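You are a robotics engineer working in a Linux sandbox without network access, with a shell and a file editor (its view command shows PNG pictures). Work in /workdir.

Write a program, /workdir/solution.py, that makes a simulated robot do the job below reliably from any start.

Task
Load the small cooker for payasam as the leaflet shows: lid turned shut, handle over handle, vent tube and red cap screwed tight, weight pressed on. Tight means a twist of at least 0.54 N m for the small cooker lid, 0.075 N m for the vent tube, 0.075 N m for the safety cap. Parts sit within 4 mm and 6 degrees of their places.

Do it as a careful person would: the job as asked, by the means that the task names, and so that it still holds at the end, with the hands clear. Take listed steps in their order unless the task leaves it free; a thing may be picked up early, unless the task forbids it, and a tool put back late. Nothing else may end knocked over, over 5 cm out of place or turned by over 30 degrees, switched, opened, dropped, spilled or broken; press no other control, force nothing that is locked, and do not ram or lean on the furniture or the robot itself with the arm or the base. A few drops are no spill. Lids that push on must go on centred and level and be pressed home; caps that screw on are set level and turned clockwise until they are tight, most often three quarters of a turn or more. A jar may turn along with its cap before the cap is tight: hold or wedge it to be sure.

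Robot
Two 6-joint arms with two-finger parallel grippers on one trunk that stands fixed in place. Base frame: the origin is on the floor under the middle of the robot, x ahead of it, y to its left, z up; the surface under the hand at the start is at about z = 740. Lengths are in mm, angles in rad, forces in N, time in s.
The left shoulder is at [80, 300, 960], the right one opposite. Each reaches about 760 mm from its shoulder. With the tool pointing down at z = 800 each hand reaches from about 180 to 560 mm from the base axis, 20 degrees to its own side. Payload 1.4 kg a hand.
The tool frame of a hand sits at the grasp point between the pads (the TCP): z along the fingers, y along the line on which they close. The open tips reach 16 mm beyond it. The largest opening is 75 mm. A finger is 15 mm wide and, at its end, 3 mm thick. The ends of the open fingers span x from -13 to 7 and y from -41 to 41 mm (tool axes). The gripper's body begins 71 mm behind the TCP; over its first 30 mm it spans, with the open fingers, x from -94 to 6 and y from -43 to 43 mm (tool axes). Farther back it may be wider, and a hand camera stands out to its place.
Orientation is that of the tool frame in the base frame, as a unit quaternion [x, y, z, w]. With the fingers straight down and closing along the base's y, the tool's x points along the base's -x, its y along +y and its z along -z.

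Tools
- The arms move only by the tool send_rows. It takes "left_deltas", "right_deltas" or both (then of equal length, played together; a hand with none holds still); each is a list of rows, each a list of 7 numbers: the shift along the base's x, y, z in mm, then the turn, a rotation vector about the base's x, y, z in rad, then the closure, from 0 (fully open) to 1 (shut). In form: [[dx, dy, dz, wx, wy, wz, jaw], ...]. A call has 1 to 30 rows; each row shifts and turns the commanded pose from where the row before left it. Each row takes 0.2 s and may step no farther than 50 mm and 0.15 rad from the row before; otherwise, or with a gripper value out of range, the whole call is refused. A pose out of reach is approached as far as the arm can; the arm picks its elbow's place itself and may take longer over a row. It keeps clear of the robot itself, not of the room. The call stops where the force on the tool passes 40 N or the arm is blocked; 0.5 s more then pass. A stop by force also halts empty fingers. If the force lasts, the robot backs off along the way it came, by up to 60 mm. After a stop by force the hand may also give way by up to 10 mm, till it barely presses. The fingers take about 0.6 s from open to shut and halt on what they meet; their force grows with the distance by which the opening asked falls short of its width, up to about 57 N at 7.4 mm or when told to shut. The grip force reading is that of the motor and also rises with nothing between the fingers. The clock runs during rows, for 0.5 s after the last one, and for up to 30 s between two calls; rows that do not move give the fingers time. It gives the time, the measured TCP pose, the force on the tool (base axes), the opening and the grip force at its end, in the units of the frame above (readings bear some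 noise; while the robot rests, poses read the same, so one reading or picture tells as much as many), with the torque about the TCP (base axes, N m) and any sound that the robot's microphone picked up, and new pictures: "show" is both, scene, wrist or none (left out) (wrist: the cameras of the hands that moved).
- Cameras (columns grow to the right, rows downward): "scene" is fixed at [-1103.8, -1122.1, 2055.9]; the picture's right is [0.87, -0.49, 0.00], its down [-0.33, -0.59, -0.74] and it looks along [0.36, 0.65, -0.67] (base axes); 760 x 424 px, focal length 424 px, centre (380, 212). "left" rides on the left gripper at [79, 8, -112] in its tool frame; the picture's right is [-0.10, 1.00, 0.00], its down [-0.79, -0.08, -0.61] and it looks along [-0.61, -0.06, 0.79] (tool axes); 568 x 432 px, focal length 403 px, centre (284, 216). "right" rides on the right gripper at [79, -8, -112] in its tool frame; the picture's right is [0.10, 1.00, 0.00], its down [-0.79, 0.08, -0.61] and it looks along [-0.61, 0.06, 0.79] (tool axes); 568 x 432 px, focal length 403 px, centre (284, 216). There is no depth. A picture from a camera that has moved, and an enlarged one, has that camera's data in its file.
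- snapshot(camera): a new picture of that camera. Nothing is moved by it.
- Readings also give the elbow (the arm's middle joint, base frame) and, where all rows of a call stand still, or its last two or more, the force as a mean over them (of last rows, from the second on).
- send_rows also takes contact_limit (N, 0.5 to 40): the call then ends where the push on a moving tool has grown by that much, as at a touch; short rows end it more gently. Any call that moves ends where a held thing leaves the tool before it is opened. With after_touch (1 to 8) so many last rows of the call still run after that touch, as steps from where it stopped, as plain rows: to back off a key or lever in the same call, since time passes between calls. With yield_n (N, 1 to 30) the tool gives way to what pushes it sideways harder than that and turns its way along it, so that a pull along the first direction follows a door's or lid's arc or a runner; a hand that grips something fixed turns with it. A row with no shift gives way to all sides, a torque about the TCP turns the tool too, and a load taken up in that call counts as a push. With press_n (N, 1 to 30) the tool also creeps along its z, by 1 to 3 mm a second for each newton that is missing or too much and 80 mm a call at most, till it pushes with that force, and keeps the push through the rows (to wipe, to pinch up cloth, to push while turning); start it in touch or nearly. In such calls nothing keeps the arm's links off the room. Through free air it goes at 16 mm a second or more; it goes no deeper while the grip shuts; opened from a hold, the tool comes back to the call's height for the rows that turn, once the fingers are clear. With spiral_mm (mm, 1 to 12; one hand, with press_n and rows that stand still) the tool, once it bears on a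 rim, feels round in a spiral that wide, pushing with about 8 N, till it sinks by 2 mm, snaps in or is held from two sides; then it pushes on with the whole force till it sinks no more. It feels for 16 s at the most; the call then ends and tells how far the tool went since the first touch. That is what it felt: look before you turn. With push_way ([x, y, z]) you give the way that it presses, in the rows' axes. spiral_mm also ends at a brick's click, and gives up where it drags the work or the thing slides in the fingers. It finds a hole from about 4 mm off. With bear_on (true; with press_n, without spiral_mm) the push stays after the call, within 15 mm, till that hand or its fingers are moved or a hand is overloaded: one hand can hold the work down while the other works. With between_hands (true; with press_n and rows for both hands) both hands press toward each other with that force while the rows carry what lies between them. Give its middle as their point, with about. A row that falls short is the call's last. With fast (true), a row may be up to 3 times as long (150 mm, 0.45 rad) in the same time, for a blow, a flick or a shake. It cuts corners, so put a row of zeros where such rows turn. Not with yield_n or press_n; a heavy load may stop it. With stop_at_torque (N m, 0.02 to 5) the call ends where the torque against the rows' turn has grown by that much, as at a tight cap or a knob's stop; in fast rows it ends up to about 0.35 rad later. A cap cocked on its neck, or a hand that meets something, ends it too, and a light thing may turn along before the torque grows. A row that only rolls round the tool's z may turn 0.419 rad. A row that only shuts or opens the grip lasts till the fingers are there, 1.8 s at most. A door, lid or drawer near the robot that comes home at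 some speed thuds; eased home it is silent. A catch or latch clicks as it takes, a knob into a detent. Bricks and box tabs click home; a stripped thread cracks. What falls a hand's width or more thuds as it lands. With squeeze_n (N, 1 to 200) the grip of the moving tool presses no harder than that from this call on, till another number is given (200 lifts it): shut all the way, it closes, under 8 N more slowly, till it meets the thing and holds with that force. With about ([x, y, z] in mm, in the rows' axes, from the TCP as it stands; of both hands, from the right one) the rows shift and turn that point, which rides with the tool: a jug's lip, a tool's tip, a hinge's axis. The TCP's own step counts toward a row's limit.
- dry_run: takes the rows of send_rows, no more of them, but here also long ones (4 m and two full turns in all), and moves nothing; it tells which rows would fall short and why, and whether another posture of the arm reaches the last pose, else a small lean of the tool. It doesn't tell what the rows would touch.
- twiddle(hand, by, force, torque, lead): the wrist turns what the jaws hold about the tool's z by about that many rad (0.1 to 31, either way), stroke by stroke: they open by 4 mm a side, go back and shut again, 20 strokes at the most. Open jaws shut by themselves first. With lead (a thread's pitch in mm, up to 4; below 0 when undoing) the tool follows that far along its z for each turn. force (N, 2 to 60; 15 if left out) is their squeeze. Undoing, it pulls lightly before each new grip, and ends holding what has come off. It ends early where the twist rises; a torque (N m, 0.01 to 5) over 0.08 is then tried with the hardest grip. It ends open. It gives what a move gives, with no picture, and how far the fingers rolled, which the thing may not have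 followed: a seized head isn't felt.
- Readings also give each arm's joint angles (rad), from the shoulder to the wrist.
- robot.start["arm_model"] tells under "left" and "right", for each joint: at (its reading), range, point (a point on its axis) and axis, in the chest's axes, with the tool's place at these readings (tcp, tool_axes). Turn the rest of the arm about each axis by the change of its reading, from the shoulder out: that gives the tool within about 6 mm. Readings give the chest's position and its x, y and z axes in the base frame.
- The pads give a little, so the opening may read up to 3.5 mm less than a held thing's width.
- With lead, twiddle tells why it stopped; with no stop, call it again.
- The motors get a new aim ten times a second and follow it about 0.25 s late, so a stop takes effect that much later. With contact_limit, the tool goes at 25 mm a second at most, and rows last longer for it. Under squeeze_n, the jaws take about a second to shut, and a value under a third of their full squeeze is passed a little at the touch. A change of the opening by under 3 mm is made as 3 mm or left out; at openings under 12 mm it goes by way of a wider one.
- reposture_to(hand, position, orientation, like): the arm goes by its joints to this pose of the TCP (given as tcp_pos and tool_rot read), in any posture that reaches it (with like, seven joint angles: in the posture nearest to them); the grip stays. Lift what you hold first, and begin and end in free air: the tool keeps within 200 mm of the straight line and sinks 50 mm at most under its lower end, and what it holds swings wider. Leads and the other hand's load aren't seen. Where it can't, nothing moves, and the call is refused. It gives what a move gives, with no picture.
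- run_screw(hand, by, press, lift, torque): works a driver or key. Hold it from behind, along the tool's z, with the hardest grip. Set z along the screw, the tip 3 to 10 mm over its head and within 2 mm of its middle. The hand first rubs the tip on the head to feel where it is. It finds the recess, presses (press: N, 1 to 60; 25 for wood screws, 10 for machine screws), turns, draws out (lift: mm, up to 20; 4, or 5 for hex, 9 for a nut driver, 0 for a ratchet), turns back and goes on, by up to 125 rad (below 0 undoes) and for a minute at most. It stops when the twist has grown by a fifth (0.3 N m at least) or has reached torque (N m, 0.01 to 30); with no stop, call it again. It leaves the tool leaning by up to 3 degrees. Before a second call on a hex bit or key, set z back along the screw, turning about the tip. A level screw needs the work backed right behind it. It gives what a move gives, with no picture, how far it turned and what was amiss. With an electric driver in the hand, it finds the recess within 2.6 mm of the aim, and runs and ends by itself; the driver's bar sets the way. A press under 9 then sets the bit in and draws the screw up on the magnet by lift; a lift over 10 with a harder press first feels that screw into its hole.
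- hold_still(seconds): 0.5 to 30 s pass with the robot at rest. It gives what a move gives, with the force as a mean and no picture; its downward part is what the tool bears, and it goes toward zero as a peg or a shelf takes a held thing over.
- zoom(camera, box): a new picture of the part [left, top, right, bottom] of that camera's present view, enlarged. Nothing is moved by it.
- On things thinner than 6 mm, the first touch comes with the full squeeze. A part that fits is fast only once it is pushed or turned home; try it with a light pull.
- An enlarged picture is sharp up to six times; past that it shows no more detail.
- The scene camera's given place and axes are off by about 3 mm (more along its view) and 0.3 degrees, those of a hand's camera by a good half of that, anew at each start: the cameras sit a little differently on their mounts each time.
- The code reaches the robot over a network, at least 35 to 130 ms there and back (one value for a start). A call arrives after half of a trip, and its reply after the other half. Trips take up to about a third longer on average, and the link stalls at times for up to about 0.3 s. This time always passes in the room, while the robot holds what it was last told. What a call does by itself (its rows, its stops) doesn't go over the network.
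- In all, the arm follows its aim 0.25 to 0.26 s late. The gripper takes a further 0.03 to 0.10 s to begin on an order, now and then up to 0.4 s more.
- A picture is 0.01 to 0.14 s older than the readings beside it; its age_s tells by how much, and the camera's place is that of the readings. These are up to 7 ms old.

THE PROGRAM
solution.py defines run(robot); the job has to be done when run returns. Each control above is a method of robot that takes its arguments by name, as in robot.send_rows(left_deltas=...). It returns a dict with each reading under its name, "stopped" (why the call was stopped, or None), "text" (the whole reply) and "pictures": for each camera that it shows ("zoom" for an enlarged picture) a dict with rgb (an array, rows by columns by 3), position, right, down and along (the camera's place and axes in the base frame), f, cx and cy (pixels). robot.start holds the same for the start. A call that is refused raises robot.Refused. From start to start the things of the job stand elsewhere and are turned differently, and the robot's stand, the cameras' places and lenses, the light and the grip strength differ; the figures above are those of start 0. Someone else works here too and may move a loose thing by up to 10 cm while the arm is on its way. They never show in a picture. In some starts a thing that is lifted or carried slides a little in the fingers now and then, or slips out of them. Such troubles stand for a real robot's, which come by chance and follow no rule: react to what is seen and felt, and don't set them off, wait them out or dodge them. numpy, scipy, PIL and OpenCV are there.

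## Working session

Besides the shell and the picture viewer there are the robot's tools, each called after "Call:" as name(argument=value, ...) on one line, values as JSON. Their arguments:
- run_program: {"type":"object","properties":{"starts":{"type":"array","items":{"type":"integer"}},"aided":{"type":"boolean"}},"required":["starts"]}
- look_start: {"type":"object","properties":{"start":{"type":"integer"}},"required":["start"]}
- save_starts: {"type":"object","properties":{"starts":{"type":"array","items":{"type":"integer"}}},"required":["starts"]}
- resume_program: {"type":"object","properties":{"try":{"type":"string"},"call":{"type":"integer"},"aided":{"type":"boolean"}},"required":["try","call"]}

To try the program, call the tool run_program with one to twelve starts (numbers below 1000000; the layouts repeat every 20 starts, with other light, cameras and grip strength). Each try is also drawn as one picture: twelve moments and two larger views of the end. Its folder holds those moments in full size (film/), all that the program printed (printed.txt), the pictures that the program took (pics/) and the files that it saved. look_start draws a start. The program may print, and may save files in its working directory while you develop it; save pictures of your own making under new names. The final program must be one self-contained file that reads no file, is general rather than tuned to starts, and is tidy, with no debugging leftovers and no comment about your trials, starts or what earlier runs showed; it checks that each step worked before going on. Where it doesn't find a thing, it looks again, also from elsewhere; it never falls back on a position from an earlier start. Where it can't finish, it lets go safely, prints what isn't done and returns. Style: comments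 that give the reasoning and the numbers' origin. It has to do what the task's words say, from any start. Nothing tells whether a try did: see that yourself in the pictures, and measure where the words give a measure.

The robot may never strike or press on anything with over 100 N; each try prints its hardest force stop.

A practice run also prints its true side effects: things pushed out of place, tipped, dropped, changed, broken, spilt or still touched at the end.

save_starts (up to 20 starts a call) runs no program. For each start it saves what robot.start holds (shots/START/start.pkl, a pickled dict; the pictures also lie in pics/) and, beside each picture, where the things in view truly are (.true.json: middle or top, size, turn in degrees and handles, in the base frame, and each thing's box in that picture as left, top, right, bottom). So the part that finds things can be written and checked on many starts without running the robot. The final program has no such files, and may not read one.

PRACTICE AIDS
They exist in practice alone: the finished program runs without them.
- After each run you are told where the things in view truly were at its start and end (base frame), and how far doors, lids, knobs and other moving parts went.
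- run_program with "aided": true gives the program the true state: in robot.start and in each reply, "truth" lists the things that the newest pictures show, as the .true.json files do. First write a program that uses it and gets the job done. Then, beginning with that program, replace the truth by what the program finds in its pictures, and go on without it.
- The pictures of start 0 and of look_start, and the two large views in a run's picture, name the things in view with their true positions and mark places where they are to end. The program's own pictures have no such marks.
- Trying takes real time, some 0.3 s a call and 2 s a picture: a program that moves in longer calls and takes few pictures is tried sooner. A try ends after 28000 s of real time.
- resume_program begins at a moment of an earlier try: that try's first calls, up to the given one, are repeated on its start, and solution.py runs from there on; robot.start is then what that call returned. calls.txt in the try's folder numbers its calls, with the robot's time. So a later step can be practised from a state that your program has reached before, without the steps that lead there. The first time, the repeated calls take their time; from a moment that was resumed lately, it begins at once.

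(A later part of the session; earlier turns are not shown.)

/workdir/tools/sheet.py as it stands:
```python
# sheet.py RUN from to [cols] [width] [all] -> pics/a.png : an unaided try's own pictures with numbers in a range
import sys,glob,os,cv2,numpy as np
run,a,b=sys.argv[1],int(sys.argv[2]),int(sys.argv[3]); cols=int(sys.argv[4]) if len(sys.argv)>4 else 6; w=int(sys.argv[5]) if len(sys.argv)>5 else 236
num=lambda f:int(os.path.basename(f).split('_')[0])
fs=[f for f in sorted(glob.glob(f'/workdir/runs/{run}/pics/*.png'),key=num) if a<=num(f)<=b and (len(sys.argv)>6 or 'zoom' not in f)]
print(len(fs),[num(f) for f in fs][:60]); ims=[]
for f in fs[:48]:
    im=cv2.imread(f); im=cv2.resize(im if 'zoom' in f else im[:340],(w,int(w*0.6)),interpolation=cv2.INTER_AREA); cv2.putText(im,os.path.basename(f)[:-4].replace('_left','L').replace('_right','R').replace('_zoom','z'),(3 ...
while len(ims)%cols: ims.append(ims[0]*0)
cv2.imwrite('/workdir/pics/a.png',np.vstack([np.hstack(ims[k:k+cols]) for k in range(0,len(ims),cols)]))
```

```bash
cd /workdir && cat src/70_handling.py
```

```text
# ---------------------------------------------------------------- grasps

HOVER = 45.0       # from this far above a grasp the camera sees the part and the fingers touch nothing
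FINGERTIP = 16.4
EMPTY = 0.4        # empty fingers shut to 0.0; the thinnest wall reads 0.8 or more


class Grasp:
    """A way to hold a part: the tool's pose G in the part's frame, and the width that the fingers close on.

    The hand may come askew by a turn about the place it grips; closing, it brings the part round.
    Where there is little to hold, it first aims deeper by press, so that the fingertips surely touch down.
    """

    def __init__(self, G, width, spare=21.0, squeeze=200, cost=0.0, skew=(0, 0, 0), press=0):
        self.G, self.width, self.opening, self.squeeze, self.cost = G, width, width + spare, squeeze, cost
        self.approach, self.press = turned(G, skew, apply(G, UP * 12)), press

    @property
    def swept(self):
        """Points that the fingertips pass as they close. They must catch nothing else, such as a tray's rim."""
        points = np.vstack([hand_balls(opening)[:, :3] for opening in (self.width + 3, (self.width + self.opening) / 2)])
        return points[points[:, 2] > 8]


def tilted(tilt, point, beyond):
    """The tool, tilted about its closing axis (degrees), with its fingertips that far beyond a point."""
    return pose(Ry(-tilt * DEG) @ DOWN, point) @ at(0.5, 0, beyond - FINGERTIP)


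def pinches(radius, top, depth, width, tilts):
    """Grasps on a round wall from either side, with the fingers' lowest corner depth below its top."""
    grasps = []
    for tilt, side in zip(*grid_of(tilts, (1, -1))):
        R = Ry(-tilt * DEG) @ DOWN
        finger = hand_balls(width)[:, :3] @ R.T
        x, _, z = finger[finger[:, 2].argmin()]
        grasps.append(Grasp(pose(R, (3 - x, side * radius, top - depth - z)), width, cost=tilt / 200))
    return grasps


def handle_grasps(places, height):
    """Grasps across a handle. Those with the camera facing the pot come first."""
    return [Grasp(pose(Rz(turn), (x, 0, height)) @ tilted(tilt, (0, 0, 0), 5.5), 30.0, cost=abs(tilt) / 100 + 0.2 * (turn == 0))
            for x, turn, tilt in zip(*grid_of(places, (0, np.pi), (-30, -15, 0, 10, 20, 30, 42)))]


def stud_grasps():
    """Grasps on the lid's middle stud, which is 22 mm from its centre of mass. From its handle the lid would swing down."""
    return [Grasp(pose(Rz(turn), UP * (BOSS_TOP + 7)) @ tilted(tilt, (0.05 * tilt, 0, 0), 6 - 0.08 * tilt), 7.8, 10,
                  cost=tilt / 60 + 0.2 * abs(np.cos(turn)), press=3)
            for turn, tilt in zip(*grid_of(np.arange(0, 360, 15) * DEG, (0, 12, 24, 35)))]


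def top_grasps(part, tilts=(0, 10, 20, 30), spare=16, offsets=(0,)):
    """Grasps on a small part from above, with the fingertips 2.5 mm over its underside.

    An offset draws the fingers' broad side back, for a part that stands close to something.
    """
    return [Grasp(tilted(tilt, (-offset, 0, 8.5), 6 - 0.05 * abs(tilt)), 2 * part.radius, spare, 20, abs(tilt) / 60 + offset / 10)
            for tilt, offset in zip(*grid_of(tilts, offsets))]


def side_grasps(part, height):
    """Grasps on a lying small part: across it at a height along its axis, or on its two ends."""
    grasps = []
    for beyond, skew in zip(*grid_of((7.4, 4.0, 1.5), (0, 15, -15, 28, -28))):
        options = dict(spare=14 + 0.5 * abs(skew), squeeze=25, cost=abs(skew) / 40 + ((7.4 - beyond) / 8) ** 2)
        grasps += [Grasp(tilted(angle * side, (0, 0, height), beyond), 2 * part.radius, skew=(skew * DEG, 0, 0), **options)
                   for angle, side in zip(*grid_of(np.arange(30, 151, 7.5), (1, -1)))]
        for side in (1, -1):
            G = pose(Rx(side * np.pi / 2), UP * part.height / 2) @ tilted(0, (0, 0, 0), beyond)
            grasps.append(Grasp(G, part.height, skew=(0, skew * DEG, 0), **options))
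    return grasps


def fingertips(way):
    """Tool poses, and their costs, at which the shut fingers stand on the origin and just reach it along way."""
    yaw, tilt, lean = grid_of(np.arange(0, 360, 15), (0, 10, 18, 26), (-16, -8, 0, 8, 16))
    R = Rz(yaw * DEG) @ Ry(-tilt * DEG) @ DOWN @ Rx(lean * DEG)
    points = hand_balls(0)[:, :3] @ R.swapaxes(1, 2)
    lowest = points[..., 2].min(1, keepdims=True)
    points = np.where(points[..., 2:] < lowest[..., None] + 7, points, np.nan)
    aside = np.cross(UP, way)
    foot = np.nanmax(points @ way, 1, keepdims=True) * way + np.nanmean(points @ aside, 1, keepdims=True) * aside + lowest * UP
    return pose(R, -foot), (tilt + np.abs(lean)) / 200


class Plan:
    """Which hand takes a part with which grasp, and the tool's poses at the pick and at the place."""

    def __init__(self, part, hand, grasp, pick, place, good):
        self.part, self.hand, self.grasp, self.pick, self.place, self.good = part, hand, grasp, pick, place, good
        self.G = grasp.G  # how the part really hangs in the fingers, once that has been seen

    @property
    def load(self):
        return apply(inv(self.G), self.part.corners)


def best_descent(hand, poses, rise, things, need, ample, costs, **grip):
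    """The best of the tool poses to come straight down to from rise above, and how good it is."""
    good = np.full(len(poses), -np.inf)
    sensible = (poses[:, 2, 2] < -0.6) & (np.abs(poses[:, 2, 1]) < 0.45)
    if sensible.any():
        ways = np.stack([raised(poses[sensible], height) for height in np.linspace(0, rise, 2 + int(rise / 60))], 1)
        good[sensible] = merit(hand, ways, things, need, ample, **grip)
    good = good - costs
    return poses[good.argmax()], good.max()


def lower(hand, goal):
    """Comes down gently on goal unless something is in the way, and gives how far from it the tool ends.

    It goes in stages, each of which corrects the one before while the joints keep their sense of turning.
    Their friction can hold the tool up, or pass for a touch of 10 N, so a stage that fails gets a firmer try.
    """
    for height, step in (22, 8), (10, 4), (4, 3), (0, 2):
        stage = raised(goal, height)
        if hand.tool[2, 3] > stage[2, 3] + 3 or height == 0:
            if all(hand.move(stage, step, contact_limit=limit) or hand.tool[2, 3] > stage[2, 3] + 4 for limit in (10, 18)):
                break
    return norm(gap(hand.tool, goal)[0])


# ---------------------------------------------------------------- picking and placing

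class Handler:
    """Takes parts up and sets them down."""

    def __init__(self, table):
        self.table, self.rig = table, table.rig
        self.held = None       # the plan whose part is in the hand
        self.failed = []       # tool poses at which a grasp has failed

    def plan(self, part, grasps, targets, rise=HOVER, need=0.5, riders=(), untried=False):
        """The best plan to take a part to one of its target poses, or None.

        targets(hand, grasp) gives a stack of poses for the part and their costs. The hand comes down
        there from rise above and keeps need mm off all other things. Picks like those that have failed
        come last; with untried they are left out, for a caller that has another way.
        """
        things, picks, best = self.table.things(part, *riders), [], None
        own = [thing.body for thing in (part, *riders)] if part.handled else []
        for hand in self.rig.hands:
            for grasp in grasps:
                poses = part.T @ (at()[None] if part.handled else SPIN) @ grasp.approach
                tried = sum(np.abs((poses - T)[:, :3] * [20, 20, 20, 1]).max((1, 2)) < 8 for T in self.failed)
                costs = grasp.cost + np.where(untried and tried, np.inf, 2.5 * tried)
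                if part.small:  # the fingers have to close level with the table
                    costs = costs + 4 * np.abs(poses[:, 2, 1])
                grip = dict(opening=grasp.opening, load=None if part.handled else grasp.swept)
                pick, good = best_descent(hand, poses, HOVER, things + own, 0.5, 4 if part.small else 8, costs, **grip)
                picks.append((pick, good, hand, grasp))
        for pick, good, hand, grasp in sorted(picks, key=lambda option: -option[1]):
            if good == -np.inf or (best and good + 2 <= best.good):
                break
            poses, costs = targets(hand, grasp)
            place, also = best_descent(hand, poses @ grasp.G, rise, things, need, need + 10, costs, opening=grasp.width + 8)
            if good + 2 * also > (best.good if best else -np.inf):
                best = Plan(part, hand, grasp, pick, place, good + 2 * also)
        return best

    def reach_for(self, plan):
        """Goes to the grasp and closes the fingers. It comes down only when two looks in a row agree."""
        hand, part = plan.hand, plan.part
        self.table.park(self.rig.other(hand))
        hand.open_to(plan.grasp.opening)
        self.failed.append(plan.pick)
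        self.table.go(hand, raised(plan.pick, HOVER))
        relative, last = inv(part.T) @ plan.pick, None
        for _ in range(4):
            # On the cooker the lid's handle stands against the dark robot, so its body has to do.
            if not self.table.measure(part, hand.look(), 6.0 if last is None else 3.0, aslant=part in self.table.loaded):
                break
            plan.pick = part.T @ relative
            if last is not None and norm(plan.pick[:3, 3] - last) < 2.0:
                self.close_on(plan)
                self.failed.pop()
                return
            last = plan.pick[:3, 3]
            hand.move(raised(plan.pick, 24), 10)
            hand.settle(raised(plan.pick, 24), 1.0, 2)
        raise Trouble(f"the {part.name} is not where it was")

    def close_on(self, plan):
        hand, part, grasp = plan.hand, plan.part, plan.grasp
        if lower(hand, plan.pick) > 4:
            raise Trouble(f"the fingers did not get down to the {part.name}")
        if grasp.press:
            hand.sink(grasp.press)
        if not max(EMPTY, grasp.width - 5) < hand.grip(grasp.squeeze) < grasp.width + 4:
            raise Trouble(f"the fingers did not close on the {part.name} as they should")

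    def lift(self, plan, height):
        """Lifts the part that the fingers have closed on."""
        self.held, self.table.carried, from_table = plan, plan.part, plan.part not in self.table.loaded
        self.table.unload(plan.part)
        plan.hand.move(raised(plan.pick, height), 8)
        self.check_grip()
        if not plan.part.small:
            self.regard(plan.hand.look(), needed=from_table)

    def fetch(self, plan):
        self.reach_for(plan)
        self.lift(plan, HOVER)

    def check_grip(self):
        if self.held.hand.width < max(EMPTY, self.held.grasp.width - 6):
            raise Trouble(f"the {self.held.part.name} slipped out of the fingers")

    def regard(self, view, needed=True):
        """Notes how the held part hangs: it droops from a pinch, and may have slid."""
        plan, part, tips, fits = self.held, self.held.part, apply(view.tool, UP * 12), []
        for shift, turn in ((1.5, 3), (4, 7)) if part.small else ((3, 5), (1.5, 6), (7, 12)):
            turns = (turn, turn, 0.6 * turn * (not part.small))
            fits.append(fit_part(part, view, view.tool @ inv(plan.G), [shift] * 3, turns, tips, hidden_by([self.table.cooker])))
            if borne_out(fits[-1], 0.65):
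                break
        found = max(fits, key=lambda found: found.support)
        if borne_out(found):
            part.T, plan.G = found.T, inv(found.T) @ view.tool
        elif needed:
            raise Trouble(f"the {part.name} does not hang in the fingers as it should")

    def carry(self, hand, goal):
        """Takes a hand, with the part that it may hold, to a tool pose. A pan has to stay level on the way."""
        if self.held is None:
            return self.table.go(hand, goal)
        part = self.held.part
        self.table.go(hand, goal, [part], self.held.load, self.held.G[2, :3] if part.face in ("yellow", "brown") else None)
        self.check_grip()

    def peek(self, hand, near):
        """Measures the cooker from a posture like the tool pose near, so that the arm errs alike in both.

        Right over the cooker the camera would look past it. So the hand stands back and aside
        until the cooker shows beside the fingers and their load. Under 0.4 of its rim is too little to go by.
        """
        table, cooker, load = self.table, self.table.cooker, self.held.load if self.held else None
        view = View(hand, hand.whole)  # only its geometry is used
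        free = view.free.copy()
        if self.held:
            ahead = load[apply(inv(hand.mount), load)[:, 2] > 20]
            cv2.fillPoly(free, [cv2.convexHull(np.round(view.project(apply(view.tool, ahead))).astype(np.int32))], 0)
        back, side, up, yaw = grid_of(np.arange(0, 201, 40.0), np.arange(-150, 151, 50.0), (0, 45, 90),
                                      np.arange(-60, 61, 20) * DEG)
        facing = bearing(near[:3, :3] @ hand.mount[:3, 2])
        poses = pose(Rz(yaw) @ near[:3, :3], near[:3, 3] + np.stack([-back, side, up], 1) @ Rz(facing).T)
        rim = apply(cooker.T, ring(87, COOKER_RIM, 12)[:, 0])
        share = sample(free, view.project(apply(view.tool @ inv(poses), rim))).mean(1)
        change = np.abs(hand.joints_for(poses) - hand.joints_for(near))[:, :5].sum(1)
        good = np.interp(share, (0, 0.4, 0.8), (-3.2, 1.2, 2.4)) - 0.4 * change - norm(poses[:, :3, 3] - near[:3, 3]) / 500
        if self.held:  # should the part slip, it is to fall well within the table's edge
            good -= np.clip(2 - inside(table.top, (poses @ inv(self.held.G))[:, :3, 3]) / 45, 0, 3)
        best = np.argsort(-good)[:200]
        good = good[best] + 0.5 * merit(hand, poses[best, None], table.things(table.carried), 12, 25, load=load)
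        if good.max() == -np.inf:
            raise Trouble("the hand finds no place to look at the cooker from")
        self.carry(hand, poses[best[good.argmax()]])
        view = hand.look()
        if self.held:
            self.regard(view)
        if not table.measure(cooker, view, aslant=True):
            raise Trouble("the cooker is not where it was")

    def set_down(self, goal, slack=8.5):
        """Lowers the held part to a tool pose and lets go."""
        hand, part, grasp = self.held.hand, self.held.part, self.held.grasp
        short = lower(hand, raised(goal, -1.0))
        self.check_grip()
        if short > slack:
            raise Trouble(f"the {part.name} met something on its way down")
        self.release(goal @ inv(grasp.G))

    def release(self, T):
        """Lets go of the held part, which then stands at the pose T."""
        hand, part = self.held.hand, self.held.part
        hand.open_to(hand.width + (16 if part.small or part.handled else 6))
        part.T, self.held, self.table.carried = T, None, None

    def rise(self, hand, height=HOVER):
        """Draws the fingers straight up, slowly at first."""
        heights = np.array([4, 8, 12, 16, *np.linspace(27, height, int(height / 15)), height])
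        hand.follow(hand.within_reach(raised(hand.tool, heights[:, None])))

    def free_spot(self, hand, part):
        """A level place with room round it that the hand can reach, and how good it is, in mm.

        It lies as nearly as may be 370 mm from the shoulder that is nearest to the cooker: there that arm is most agile.
        """
        table, places = self.table, MAP[::5, ::5].reshape(-1, 3)
        places = places[(np.abs(table.off_trays(places)) > part.radius + 20) & (inside(table.top, places) > part.radius + 30)]
        places = places + UP * table.floor(places)[:, None]
        others = table.things(part, *table.furniture) + FIXTURES[1:]
        room = np.min([distance(thing.solids, thing.T, places + UP * z) for thing in others for z in (10, 95)], 0) - part.radius
        own = SHOULDER[hand.side]
        away = places - (own if part.handled else min(SHOULDER.values(), key=lambda point: norm(point - table.cooker.place)))
        good = (np.minimum(room, 110) - 1000 * (room < 15) - np.abs(norm(away[:, :2]) - 370) - 0.1 * np.abs(away[:, 1])
                - 3 * np.maximum(norm((places - own)[:, :2]) - 500, 0))
        return places[good.argmax()], good.max()

    def shift(self, plan):
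        """Carries out a plan that ends on the table."""
        if plan is None:
            raise Trouble("no hand can take the part where it lies")
        part = plan.part
        self.fetch(plan)
        self.carry(plan.hand, raised(plan.place, HOVER))
        self.set_down(plan.place)
        if part.small and part.T[2, 2] > 0.9:
            part.T = pose(p=[*part.place[:2], self.table.floor(part.place)])
        self.rise(plan.hand)

    def bring_closer(self, part, grasps, yaw=None):
        """Sets a part that lies awkwardly down again at a better place, turned toward yaw if that is given."""
        targets, others = {}, self.table.things(part, *self.table.furniture) + FIXTURES[1:]
        for hand in self.rig.hands:
            spot, good = self.free_spot(hand, part)
            poses = pose(p=spot) @ SPIN
            room = np.min([distance(thing.solids, thing.T, apply(poses, part.corners)).min(1) for thing in others], 0)
            turn = 0 if yaw is None else np.abs(wrap(bearing(poses[:, :3, 0]) - yaw))
            targets[hand] = poses, np.where(room > 10, 0.5 * turn + (110 - good) / 200, np.inf)
        self.shift(self.plan(part, grasps, lambda hand, grasp: targets[hand]))

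    def stand_up(self, part, height):
        """Turns a lying part upright, or failing that lays it down so that it can be stood up next.

        The hand can tilt by some 45 degrees, once at the pick and once at the place. The part may be
        let go leaning by up to 20 degrees: it would topple only beyond 40.
        """
        spots = {hand: self.free_spot(hand, part)[0] for hand in self.rig.hands}
        leans = np.array([0, 7, 14, 20])

        def upright(hand, grasp):
            side = np.sign(grasp.G[0, 2])
            leaning = [turned(at(), [0, side * lean * DEG, 0], np.array([side * part.radius, 0, 0])) for lean in leans]
            return np.concatenate([pose(p=spots[hand]) @ SPIN @ T for T in leaning]), np.repeat(leans / 60, len(SPIN))

        grasps = side_grasps(part, height)
        square = [grasp for grasp in grasps if grasp.width == 2 * part.radius and grasp.cost < 0.6 and grasp.G[2, 2] < -0.3]
        plan = self.plan(part, square, upright, 30, untried=True)
        if plan is None:
            now, spot = part.T, spots[min(self.rig.hands, key=lambda hand: norm(part.place - SHOULDER[hand.side]))]
            poses, costs, present = [], [], min(part.lies, key=lambda lie: abs(np.cos(lie * DEG) - now[2, 2]))
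            for yaw, lie in zip(*grid_of(np.arange(0, 360, 40) * DEG, np.unique([90, present]) * DEG)):
                part.T = resting(part, pose(Rz(yaw) @ Ry(lie), spot) @ at(z=-part.height / 2), spot + UP, spot[2])
                then = self.plan(part, square, upright, 30, untried=True)
                poses.extend(part.T @ SPIN)
                costs.extend([-0.3 * then.good if then else 3.0] * len(SPIN))
            part.T, poses, costs = now, np.array(poses), 1 + np.array(costs)
            plan = self.plan(part, grasps, lambda hand, grasp: (poses, costs + 4 * np.abs((poses @ grasp.G)[:, 2, 1])), 30)
        self.shift(plan)

    def let_go(self):
        """After trouble: puts back what is still held, and takes the hands up and away."""
        plan = self.held
        if plan and plan.hand.width > EMPTY:
            self.clear_off(plan.hand)
            self.carry(plan.hand, raised(plan.pick, HOVER))
            self.set_down(plan.pick, slack=HOVER)
            plan.part.T = plan.pick @ inv(plan.grasp.G)
        elif plan:  # it has fallen, and is first sought beneath the hand
            was, now = plan.pick @ inv(plan.grasp.G), plan.hand.tool @ inv(plan.G)
            plan.part.T = pose(Rz(bearing(now[:3, 1]) - bearing(was[:3, 1])) @ was[:3, :3], [*now[:2, 3], was[2, 3]])
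        self.held = self.table.carried = None
        for hand in self.rig.hands:
            if hand.jaw == 1:
                hand.open_to(hand.width + 8)
            self.clear_off(hand)

    def clear_off(self, hand):
        """Lifts a hand straight up until it is free of everything."""
        way = np.array([hand.tool, *hand.within_reach(raised(hand.tool, np.arange(8, 180, 8.0)[:, None]))])
        free = clearance(hand, way, self.table.things(self.table.carried), load=self.held.load if self.held else None) > 20
        hand.follow(way[1:free.argmax() + 1 if free.any() else None])
```

```bash
cd /workdir && sed -n 1,215p src/80_steps.py; cat src/90_run.py
```

```text
# ---------------------------------------------------------------- the job

class Layer:
    """How a round part goes into or onto the cooker.

    seat is the height of its underside there, over the cooker's, and within how far off its axis it may
    be left. push is where the fingertips slide it: how far ahead of its axis, and how high.
    The gripper's body fits into the pot only if the hand leans inward, and the part with it, by lean
    degrees. wall is where it is pinched: radius, top, depth and thickness. From there its far side
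    droops by up to droop mm. Let go, it drifts toward that side by drift mm times its slope.
    """

    def __init__(self, seat, within, push, lean=0, wall=None, droop=0, drift=0):
        self.seat, self.within, self.push, self.lean, self.wall, self.drift = seat, within, push, lean, wall, drift
        self.rise = max(30, COOKER_RIM + 15 + droop - seat)

    def grasps(self, tilts):
        if self.wall:
            return pinches(*self.wall, tilts)
        return [Grasp(tilted(tilt, (0, 0, 20), 7), 19.0, cost=tilt / 200) for tilt in tilts]  # by the knob


PAN_WALL = (53.3, 36, 10.5, 3)
LAYERS = {"grid": Layer(4, 2.2, (0, 11), 13, (58.5, 18, 7.5, 3), 15, 5),
          "dal pan": Layer(16, 2.0, (51.2, 30), 9, PAN_WALL, 5, 9),
          "jaggery pan": Layer(47, 2.4, (51.2, 30), 3, PAN_WALL, 5),
          "pan cover": Layer(76.5, 2.6, (-10, 17)),
          "gasket": Layer(GASKET_SEAT, 2.3, (70, 2), 0, (77.5, 10.5, 5.5, 13), 20)}
LID_SEAT = 112.0
CAUGHT = 20 * DEG       # the lid turns that far before its stud slips in the fingers
SPANNED = 18 * DEG      # handles that far apart fit between the open fingers with 4 mm to spare on each side
IN_LINE = 3.8 * DEG     # a stop that near the cooker's handle can be told from none, and is within the task's 6 degrees
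HANDLE_WAY = 140 * DEG  # the cooker's handle points between the arms, where the left one can bring the lid


class Post:
    """What a small part goes onto: its place x along the lid, and the heights over the boss there of its tip
    and of the part's seat. beneath are the edges (radius, height) that still show under the part.
    waist is where the part is held when it lies.
    """

    def __init__(self, x, tip, seat, beneath, waist):
        self.x, self.tip, self.seat, self.beneath, self.waist = x, tip, seat, beneath, waist


POSTS = {"vent tube": Post(0, 9, 0, [(10.4, 0), (10.4, -2)], 9), "red cap": Post(OUTER_STUD, 9, 0, [(10.4, 0)], 8),
         "weight": Post(0, 32, 18, [(10, 13), (10, 0), (10.4, -2)], 14)}


def stroke(way):
    """The angle of a stroke along poses 5 degrees apart; the wrist rolls by little more than 200 degrees."""
    return np.clip(5 * len(way) - 5, 5, 200) * DEG


def strain(places):
    """How far the arms have to stretch to a cooker at the places. The right one needs more in hand, for the screws."""
    return np.maximum(norm((places - SHOULDER["left"])[..., :2]) - 100, norm((places - SHOULDER["right"])[..., :2]))


class Job:
    """The steps of the job. Each can be begun again after trouble, and returns only when it sees its work done."""

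    def __init__(self, robot):
        self.rig = Rig(robot)
        self.table = Table(self.rig)
        self.handler = Handler(self.table)
        self.cooker, *self.layers, self.lid, self.vent, self.cap, self.weight = self.table.parts
        self.plans = {}    # for each layer, the plan by which it was put in
        self.misses = []   # for each time that the jaggery pan rode on the rim below, the direction of its low side
        self.stops = []    # for each squeeze since the lid was set on, how far short of the cooker's handle it stopped

    # ------------------------------------------------------------ the cooker's place

    def station(self):
        """The best place that the cooker can slide to between the trays."""
        table, cooker = self.table, self.cooker
        places = cooker.place + np.stack(grid_of(np.arange(-250, 101, 5.0), np.arange(-150, 151, 5.0), 0), 1)
        way = cooker.place + (places - cooker.place) * np.linspace(0.2, 1, 5)[:, None, None]
        others = table.things(cooker, *table.loaded, *table.furniture)
        room = np.min([table.off_trays(way)] + [distance(thing.solids, thing.T, way + UP * 10) - 10 for thing in others], (0, 1))
        # The pot's radius is 78 mm. It stays wholly on the table, and at x = 335 its handle clears the robot by 15 mm.
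        free = (room > min(88, table.off_trays(cooker.place))) & (inside(table.top, places) > 80)
        places = np.vstack([places[free], cooker.place])
        return places[(strain(places) + 0.15 * norm(places - cooker.place) + 20 * np.maximum(335 - places[:, 0], 0)).argmin()]

    def draw_near(self):
        """Slides the cooker by its handle to where both arms can work on it, and gives a view of it there."""
        table, handler, cooker = self.table, self.handler, self.cooker
        for _ in range(4):
            view = table.locate(cooker)
            goal = pose(Rz(HANDLE_WAY), self.station())
            turned_well = self.lid in table.loaded or abs(wrap(cooker.yaw - HANDLE_WAY)) < 15 * DEG
            clear = cooker.place[0] > 310 and apply(cooker.T, cooker.corners)[:, 0].min() > PLATFORM + 4
            if turned_well and clear and strain(cooker.place) < max(410, strain(goal[:3, 3]) + 30):
                return view
            way = line(pose(Rz(cooker.yaw), cooker.place), goal, 8.0, 0.04)
            others = table.things(cooker, *table.loaded)

            def ends(hand, grasp):
                """As far along the way as this hand and grasp get."""
                count = int(np.cumprod(merit(hand, (way @ grasp.G)[:, None], others, 5, opening=grasp.opening) > -np.inf).sum())
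                return way[max(count, 1) - 1][None], 3 * (1 - count / len(way)) if count else np.inf

            grasps = handle_grasps((115, 140, 165), 102 if self.lid in table.loaded else 92)
            plan = handler.plan(cooker, grasps, ends, riders=table.loaded)
            if plan is None:
                raise Trouble("no hand can take the cooker's handle")
            end = plan.place @ inv(plan.grasp.G)
            handler.reach_for(plan)
            start = pose(Rz(cooker.yaw), cooker.place)
            stopped = plan.hand.follow(line(start, end, 8.0, 0.04) @ inv(start) @ plan.hand.tool)
            table.put(cooker, plan.hand.tool @ inv(plan.pick) @ start)
            table.put(cooker, pose(Rz(cooker.yaw), [*cooker.place[:2], TABLE]))
            plan.hand.open_to(plan.grasp.opening)
            handler.rise(plan.hand)
            if stopped:
                raise Trouble("the cooker would not slide")
        raise Trouble("the cooker does not come to a good place")

    # ------------------------------------------------------------ grid, pans, cover and gasket

    def aim(self, part):
        """Where a layer's underside belongs. It nests in the layer below, so it goes halfway to that one's axis."""
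        aim = self.cooker.place + UP * LAYERS[part.name].seat
        index = self.layers.index(part)
        return aim + (0.5 * (self.layers[index - 1].place - aim) * [1, 1, 0] if 0 < index < 4 else 0)

    def put_in(self, part):
        """Takes a layer from the table to its seat, or only brings it within reach."""
        table, handler, cooker, layer = self.table, self.handler, self.cooker, LAYERS[part.name]

        def seats(hand, grasp):
            side = np.sign(grasp.G[1, 3])
            leaning = turned(at(), [side * layer.lean * DEG, 0, 0], np.array([0, -side * 50.0, 0]))
            return pose(p=self.aim(part)) @ SPIN @ leaning, 0.0

        plan = handler.plan(part, layer.grasps((0, 10, 15, 20, 25, 30)), seats, layer.rise, need=-1, untried=True)
        if plan is None:
            return handler.bring_closer(part, layer.grasps((0, 15, 30, 38, 45)))
        hand, self.plans[part] = plan.hand, plan
        handler.fetch(plan)
        handler.peek(hand, raised(plan.place, layer.rise))
        handler.carry(hand, raised(self.landing(plan), layer.rise))
        hand.settle(raised(self.landing(plan), layer.rise), 1.0, 2)
        if part is not table.gasket:
            # With the hand 22 mm inside the pot, a third of the rim shows, and the arm errs as it will at the seat.
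            lower(hand, raised(self.landing(plan), max(12, TABLE + 100 - plan.place[2, 3])))
            view = hand.look()
            part.T = view.tool @ inv(plan.G)
            found = table.fit_large(cooker, view, (3, 3, 1), 0, True)
            if borne_out(found, 0.3, points=15):
                table.put(cooker, shifted(cooker.T, (found.place - cooker.place) * [1, 1, 0]))
        handler.set_down(self.landing(plan))
        part.T = pose(p=self.aim(part))
        handler.rise(hand, layer.rise + 10)

    def landing(self, plan):
        """The tool pose at which to let go of a layer. It droops from the pinch, touches with its low edge, and falls flat.

        The arm errs much the same each time, so a pan that has missed its nest is aimed 2 mm toward the side that was low.
        """
        part, hanging = plan.part, plan.place @ inv(plan.G)
        slope = hanging[:3, 2] * [1, 1, 0]
        lands = hanging[:3, 3] + LAYERS[part.name].drift * slope - UP * (part.radius - 6) * norm(slope)
        return shifted(plan.place, self.aim(part) - lands + 2 * sum(self.misses) * (part.face == "brown"))

    def inspect(self, part, view):
        """Notes a layer's pose in a view into the cooker, and tells whether it is there at all."""
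        guess = pose(p=self.cooker.place + UP * LAYERS[part.name].seat)
        top = UP * part.circles[0][1]
        near, far = (fit_part(part, view, guess, shifts, turns, apply(guess, top), hidden_by([self.cooker]))
                     for shifts, turns in (((4, 4, 2), (2, 2, 0)), ((14, 14, 6), (6, 6, 0))))
        # Glare can widen a pan's rim till only one of its edges fits. The food's colour vouches for it then.
        for found, least in (near, FOUND), (far, 0.5), (near, 0.27 if part.face in ("yellow", "brown") else FOUND):
            if borne_out(found, least) and looks_like(part, view, apply(found.T, top)):
                part.T = found.T
                return True
        return False

    def rides(self, part):
        """Whether the jaggery pan's foot stands on the dal pan's rim at one side.

        That tilts it by 3 to 5 degrees, which shows only from aslant; seated, it seems to lean by up to 1.5.
        Each miss adds to the limit, lest a trick of the light keeps the pan going to and fro.
        """
        table, cooker = self.table, self.cooker
        off, view = part.place - cooker.place, table.look_at(part.middle, 250, 32 * DEG)
        seen = view and table.measure(cooker, view, aslant=True) and self.inspect(part, view)
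        part.T = shifted(part.T, (cooker.place + off - part.place) * ([0.5, 0.5, 0] if seen else 1))  # the mean of both looks
        return angle_between(part.T[:3, 2], UP) > (1.7 + 0.25 * len(self.misses)) * DEG

    def sits_right(self, part, grace):
        """Whether a layer is on its seat. One that rides on the rim below is 5 mm higher there, and over 2.3 mm aside."""
        layer, index = LAYERS[part.name], self.layers.index(part)
        off = part.place - self.cooker.place - UP * layer.seat
        nested = not 0 < index < 4 or norm((part.place - self.layers[index - 1].place)[:2]) < 2.5 + grace
        level = angle_between(part.T[:3, 2], UP) < (2.5 + grace) * DEG
        return nested and level and off[2] < 4.5 + grace and norm(off[:2]) < min(3.2, layer.within + grace)

    def dip(self, hand, part, goal, opening):
        """Takes the fingers toward a tool pose at a layer in the pot. Gives that pose as a last look has corrected it."""
        table, cooker, rise, was = self.table, self.cooker, LAYERS[part.name].rise, self.cooker.place
        table.park(self.rig.other(hand))
        hand.open_to(opening)
        if part.face == "holed":  # down there the camera does not see the grid, and the gripper has little room
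            self.handler.peek(hand, raised(goal, rise))
        above = shifted(goal, cooker.place - was + UP * rise)
        table.go(hand, above)
        hand.settle(above, 1.0, 2)
        if part.face != "holed":
            hand.move(raised(goal, 22), 10, contact_limit=18)
            found = fit_part(part, hand.look(), part.T, (3, 3, 2), (0, 0, 0), part.middle, hidden_by([cooker]))
            if not borne_out(found, 0.27, points=15):


# ---------------------------------------------------------------- the run

TRIES = 8


def attempt(job, step, *arguments):
    """Does a step and tells whether it worked. After trouble it lets go and begins again, with a fresh look.

    A picture with next to nothing in it can make a fit fail in its numbers, which is trouble like any other.
    """
    for count in range(TRIES + 2):  # the last rounds only let go
        try:
            if count:
                job.handler.let_go()
            if count >= TRIES:
                break
            if count in (2, 4, 6) and job.table.top is not None:
                job.table.look_round()
            step(*arguments)
            return True
        except (Trouble, job.rig.robot.Refused, ValueError, IndexError, cv2.error) as trouble:
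            print(f"Trouble: {trouble}.")
            job.table.shun()
    return False


def run(robot):
    job = Job(robot)
    steps = [("find the parts", job.table.survey),
             *((f"put the {part.name} in place", job.load, part) for part in job.layers),
             ("turn the lid shut", job.close_lid),
             ("screw on the vent tube", job.screw_on, job.vent),
             ("screw on the red cap", job.screw_on, job.cap),
             ("press on the weight", job.press_on, job.weight),
             ("take the hands clear", job.table.park, *job.rig.hands)]
    while steps and attempt(job, *steps[0][1:]):
        steps.pop(0)
    print("Not done: " + "; ".join(step[0] for step in steps) + "." if steps else "Done.")
```

```bash
cd /workdir && sed -n 215,330p src/80_steps.py
```

```text
            if not borne_out(found, 0.27, points=15):
                raise Trouble(f"the {part.name} is not where it was")
            table.put(cooker, shifted(cooker.T, (found.place - part.place) * [1, 1, 0]))
        return shifted(goal, cooker.place - was)

    def take_out(self, plan):
        """Takes a pan that rides on the rim below back to the table, and sees that the pan below still sits right.

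        If pushed, it would only drag that one along. So it would if pinched elsewhere than where it was let go,
        since the flat pads swing it round.
        """
        handler, part, home, meant = self.handler, plan.part, plan.pick, plan.place @ inv(plan.grasp.G)
        lying = pose(swing(meant[:3, 2], part.T[:3, 2]) @ meant[:3, :3], part.place)
        pinch = pose(plan.place[:3, :3], apply(lying, plan.grasp.G[:3, 3]))
        again = Plan(part, plan.hand, plan.grasp, self.dip(plan.hand, part, pinch, 13), home, plan.good)
        handler.close_on(again)
        self.misses.append(unit(part.T[:3, 2] * [1, 1, 0]))
        handler.lift(again, LAYERS[part.name].rise)
        again.pick = home
        handler.let_go()
        self.load(self.layers[self.layers.index(part) - 1])

    def nudge(self, part, way, lag):
        """Slides a layer along way with the shut fingers. The soft arm has to aim farther by lag.

        They push at its rim from the inside. They don't get to the grid's rim, so they press on its plate and drag it.
        """
        layer = LAYERS[part.name]
        (radius, height), dragged = layer.push, part.face == "holed"
        poses, costs = fingertips(unit(way))
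        poses = shifted(poses, self.aim(part) + radius * unit(way) + UP * height)
        run_up, things, options = 0 if dragged else 8 * unit(way), self.table.things(part), []
        for hand in self.rig.hands:
            for off in (0, 15, 30) if dragged else (0,):
                ends = shifted(poses, poses[:, :3, 0] * [off, off, 0])
                cost = costs + off / 100 - merit(hand, ends[:, None], things, -1, 8, opening=0)
                starts = shifted(ends, -way - run_up)
                options.append((*best_descent(hand, starts, layer.rise, things, -1, 8, cost, opening=0), hand))
        start, good, hand = max(options, key=lambda option: option[1])
        if good == -np.inf:
            raise Trouble(f"the {part.name} sits off its place and no hand can get at it")
        if lower(hand, self.dip(hand, part, start, 0)) > 6:
            raise Trouble(f"the fingers don't get down to the {part.name}")
        hand.slide(run_up + way + lag * unit(way), **(dict(press_n=3, push_way=[0, 0, -1]) if dragged else {}))
        self.handler.rise(hand, layer.rise + 10)

    def load(self, part):
        """Gets a layer into its place. The longer that takes, the nearer to the task's 4 mm it is let be."""
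        lag, way = 4.0 if part.face == "holed" else 1.5, np.zeros(3)
        self.table.unload(part)
        for count in range(9):
            grace = 0.25 * max(count - 1, 0)
            if not self.inspect(part, self.draw_near()):
                self.table.locate(part)
                self.put_in(part)
            elif part.face == "brown" and part in self.plans and self.rides(part):
                self.take_out(self.plans[part])
            elif self.sits_right(part, grace):
                part.T = pose(p=[*part.place[:2], TABLE + LAYERS[part.name].seat])
                return self.table.loaded.append(part)
            else:
                way, before = (self.aim(part) - part.place) * [1, 1, 0], way
                lag = np.clip(lag + way @ unit(before), 0, 10)  # by as much as the last nudge fell short
                self.nudge(part, way, lag)
        raise Trouble(f"the {part.name} does not come to sit right")

    # ------------------------------------------------------------ the lid

    def lid_seat(self, turn):
        return pose(Rz(self.cooker.yaw + turn), self.cooker.place + UP * LID_SEAT)

    def see_lid(self):
        """Finds the lid, and notes how it is turned if it lies on the cooker. Tells whether it is seated there."""
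        table, cooker, lid = self.table, self.cooker, self.lid

        def on_cooker(view):
            found = fit_turned(lid.shape, view, lid.T, (5, 5, 4), (3, 3, 3), lid.middle)
            return borne_out(found, handle=True) and found.place[2] > TABLE + LID_SEAT - 6 and found

        view = lid in table.loaded and table.look_over(lid)
        table.unload(lid)
        found = (view and on_cooker(view)) or on_cooker(table.locate(lid))
        if not found:
            return False
        # Seated, it may seem to lean by 3 degrees and to lie 1 mm high. Riding, it leans by 4 or more and lies 5 mm high.
        tilt, height = angle_between(found.T[:3, 2], UP) / DEG, max(found.place[2] - TABLE - LID_SEAT, 0)
        seated = height < 4.5 and tilt + height < 6
        # Its skirt centres a seated lid on the cooker. One that rides on the rim has to go toward its high side,
        # the farther the more it leans: 4 degrees go with 3 to 8 mm, 10 with 18.
        axis = found.place - (0 if seated else max(2.5, 2.2 * tilt - 5) * unit(found.T[:3, 2] * [1, 1, 0]))
        table.put(cooker, pose(Rz(cooker.yaw), [*axis[:2], TABLE]))
        table.loaded.append(lid)
        lid.T = self.lid_seat(bearing(found.T[:3, 0]) - cooker.yaw) if seated else found.T
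        return seated

    def lid_is_seated(self):
        """A lid that seems to ride gets a second look from elsewhere, since one that has caught must not be pulled at."""
        seated = self.see_lid()
        if not seated and self.lid in self.table.loaded:
            self.table.shun()
            seated = self.see_lid()
        return seated

    @property
    def apart(self):
        """How far the lid has yet to turn."""
        return wrap(self.lid.yaw - self.cooker.yaw)

    def see_handles(self, hand):
        """Notes how lid and cooker are turned, as a hand over their handles sees it."""
        view, cooker, lid = hand.look(), self.cooker, self.lid
        if not self.table.measure(lid, view):
            raise Trouble("the cooker is not where it was")
        shape, hidden, on_top = lambda eye: handle_outline(eye, 84, 85, 100), hidden_by([lid]), lid.T

        def score(T):
```

```bash
cd /workdir && ls runs/086_start271/pics | sort -n | head -130 | grep png | tr '\n' ' '; python3 tools/sheet.py 086_start271 28 80 8 175
```

```text
000_left.png 000_right.png 000_scene.png 005_left.png 008_left.png 010_left.png 013_left.png 017_left.png 019_left.png 022_left.png 025_left.png 030_right.png 032_right.png 035_right.png 038_right.png 040_right.png 043_right.png 045_right.png 048_right.png 053_right.png 054_zoom.png 058_right.png 060_zoom.png 065_right.png 066_zoom.png 070_right.png 074_right.png 077_right.png 089_right.png 094_left.png 098_left.png 102_left.png 109_left.png 113_left.png 120_right.png 125_right.png 130_left.png 132_left.png 134_left.png 137_left.png 140_left.png 143_left.png 145_left.png 147_left.png 152_right.png 154_right.png 156_right.png 158_right.png 161_right.png 163_right.png 165_right.png 167_right.png 172_right.png 177_left.png 179_left.png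 181_left.png 183_left.png 187_left.png 189_left.png 191_left.png 193_left.png 198_right.png 200_right.png 202_right.png 204_right.png 14 [30, 32, 35, 38, 40, 43, 45, 48, 53, 58, 65, 70, 74, 77]
```

View /workdir/pics/a.png

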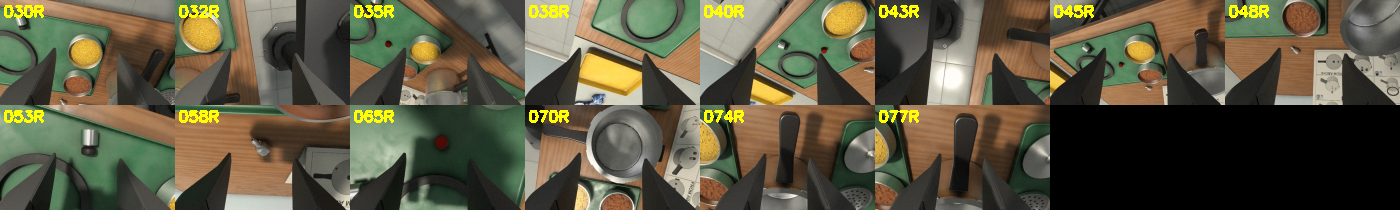

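```bash
cd /workdir && python3 tools/sheet.py 086_start271 89 137 4 350
```

```text
12 [89, 94, 98, 102, 109, 113, 120, 125, 130, 132, 134, 137]
```

View /workdir/pics/a.png

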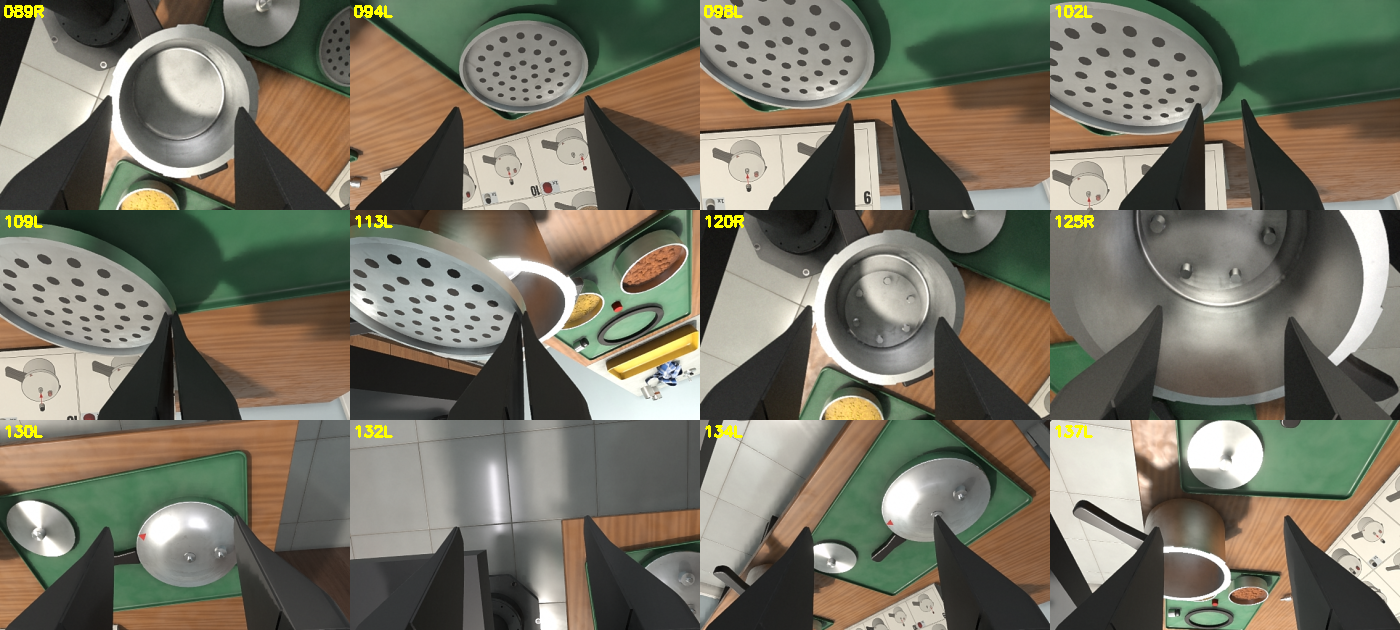

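```bash
cd /workdir && python3 tools/sheet.py 086_start293 85 165 5 280
```

```text
17 [91, 96, 102, 104, 108, 116, 123, 128, 132, 138, 141, 147, 154, 157, 159, 161, 165]
```

View /workdir/pics/a.png

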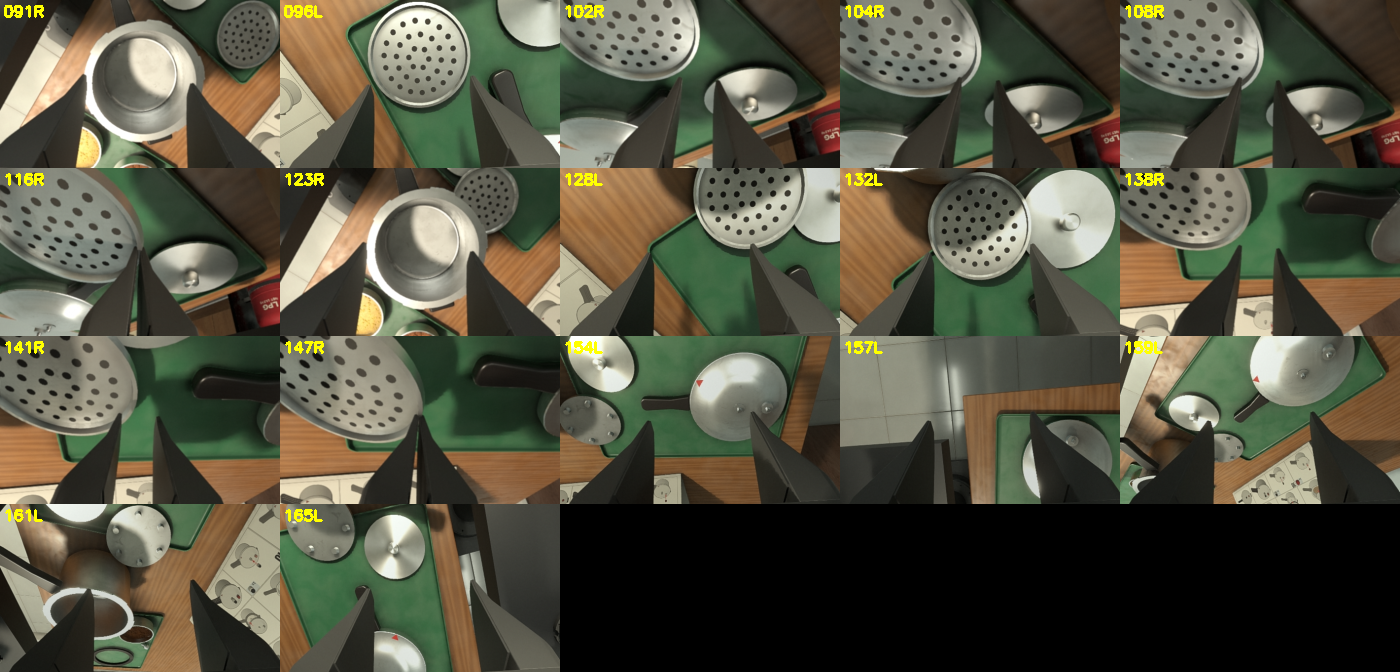

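```bash
cd /workdir && for d in $(ls -d runs/0[7-8]*_start* ); do n=$(grep -c -E "held thing left|slipped out" $d/printed.txt 2>/dev/null); if [ "$n" != "0" ] && [ -n "$n" ]; then echo "$(basename $d) $(grep -E 'held thing left|slipped out' $d/printed.txt | sed -E 's/.*the (left|right) hand.*row ([0-9]+).*/\1:\2/; s/Trouble: the (.*) slipped.*/\1/' | tr '\n' ',' | cut -c1-90) $(tail -1 $d/printed.txt | cut -c1-30)"; fi; done; ls runs | wc -l
```

```text
076_start225 grid, Done.
076_start226 grid, Done.
076_start227 weight, Done.
076_start228 vent tube,vent tube, Done.
076_start229 dal pan, Done.
077_start232 right:8,pan cover,weight,weight, Done.
077_start250 right:11, Not done: screw on the vent tu
082_start268 grid, Done.
082_start270 right:4,right:19,vent tube,right:5,weight,weight, Done.
082_start277 pan cover,lid, Done.
085_start269 right:14,weight, Done.
086_start271 left:10, Not done: put the grid in plac
086_start274 vent tube,vent tube,right:6, Done.
086_start276 left:14,right:10,weight, Done.
086_start293 right:8,right:14, Not done: put the grid in plac
234
```

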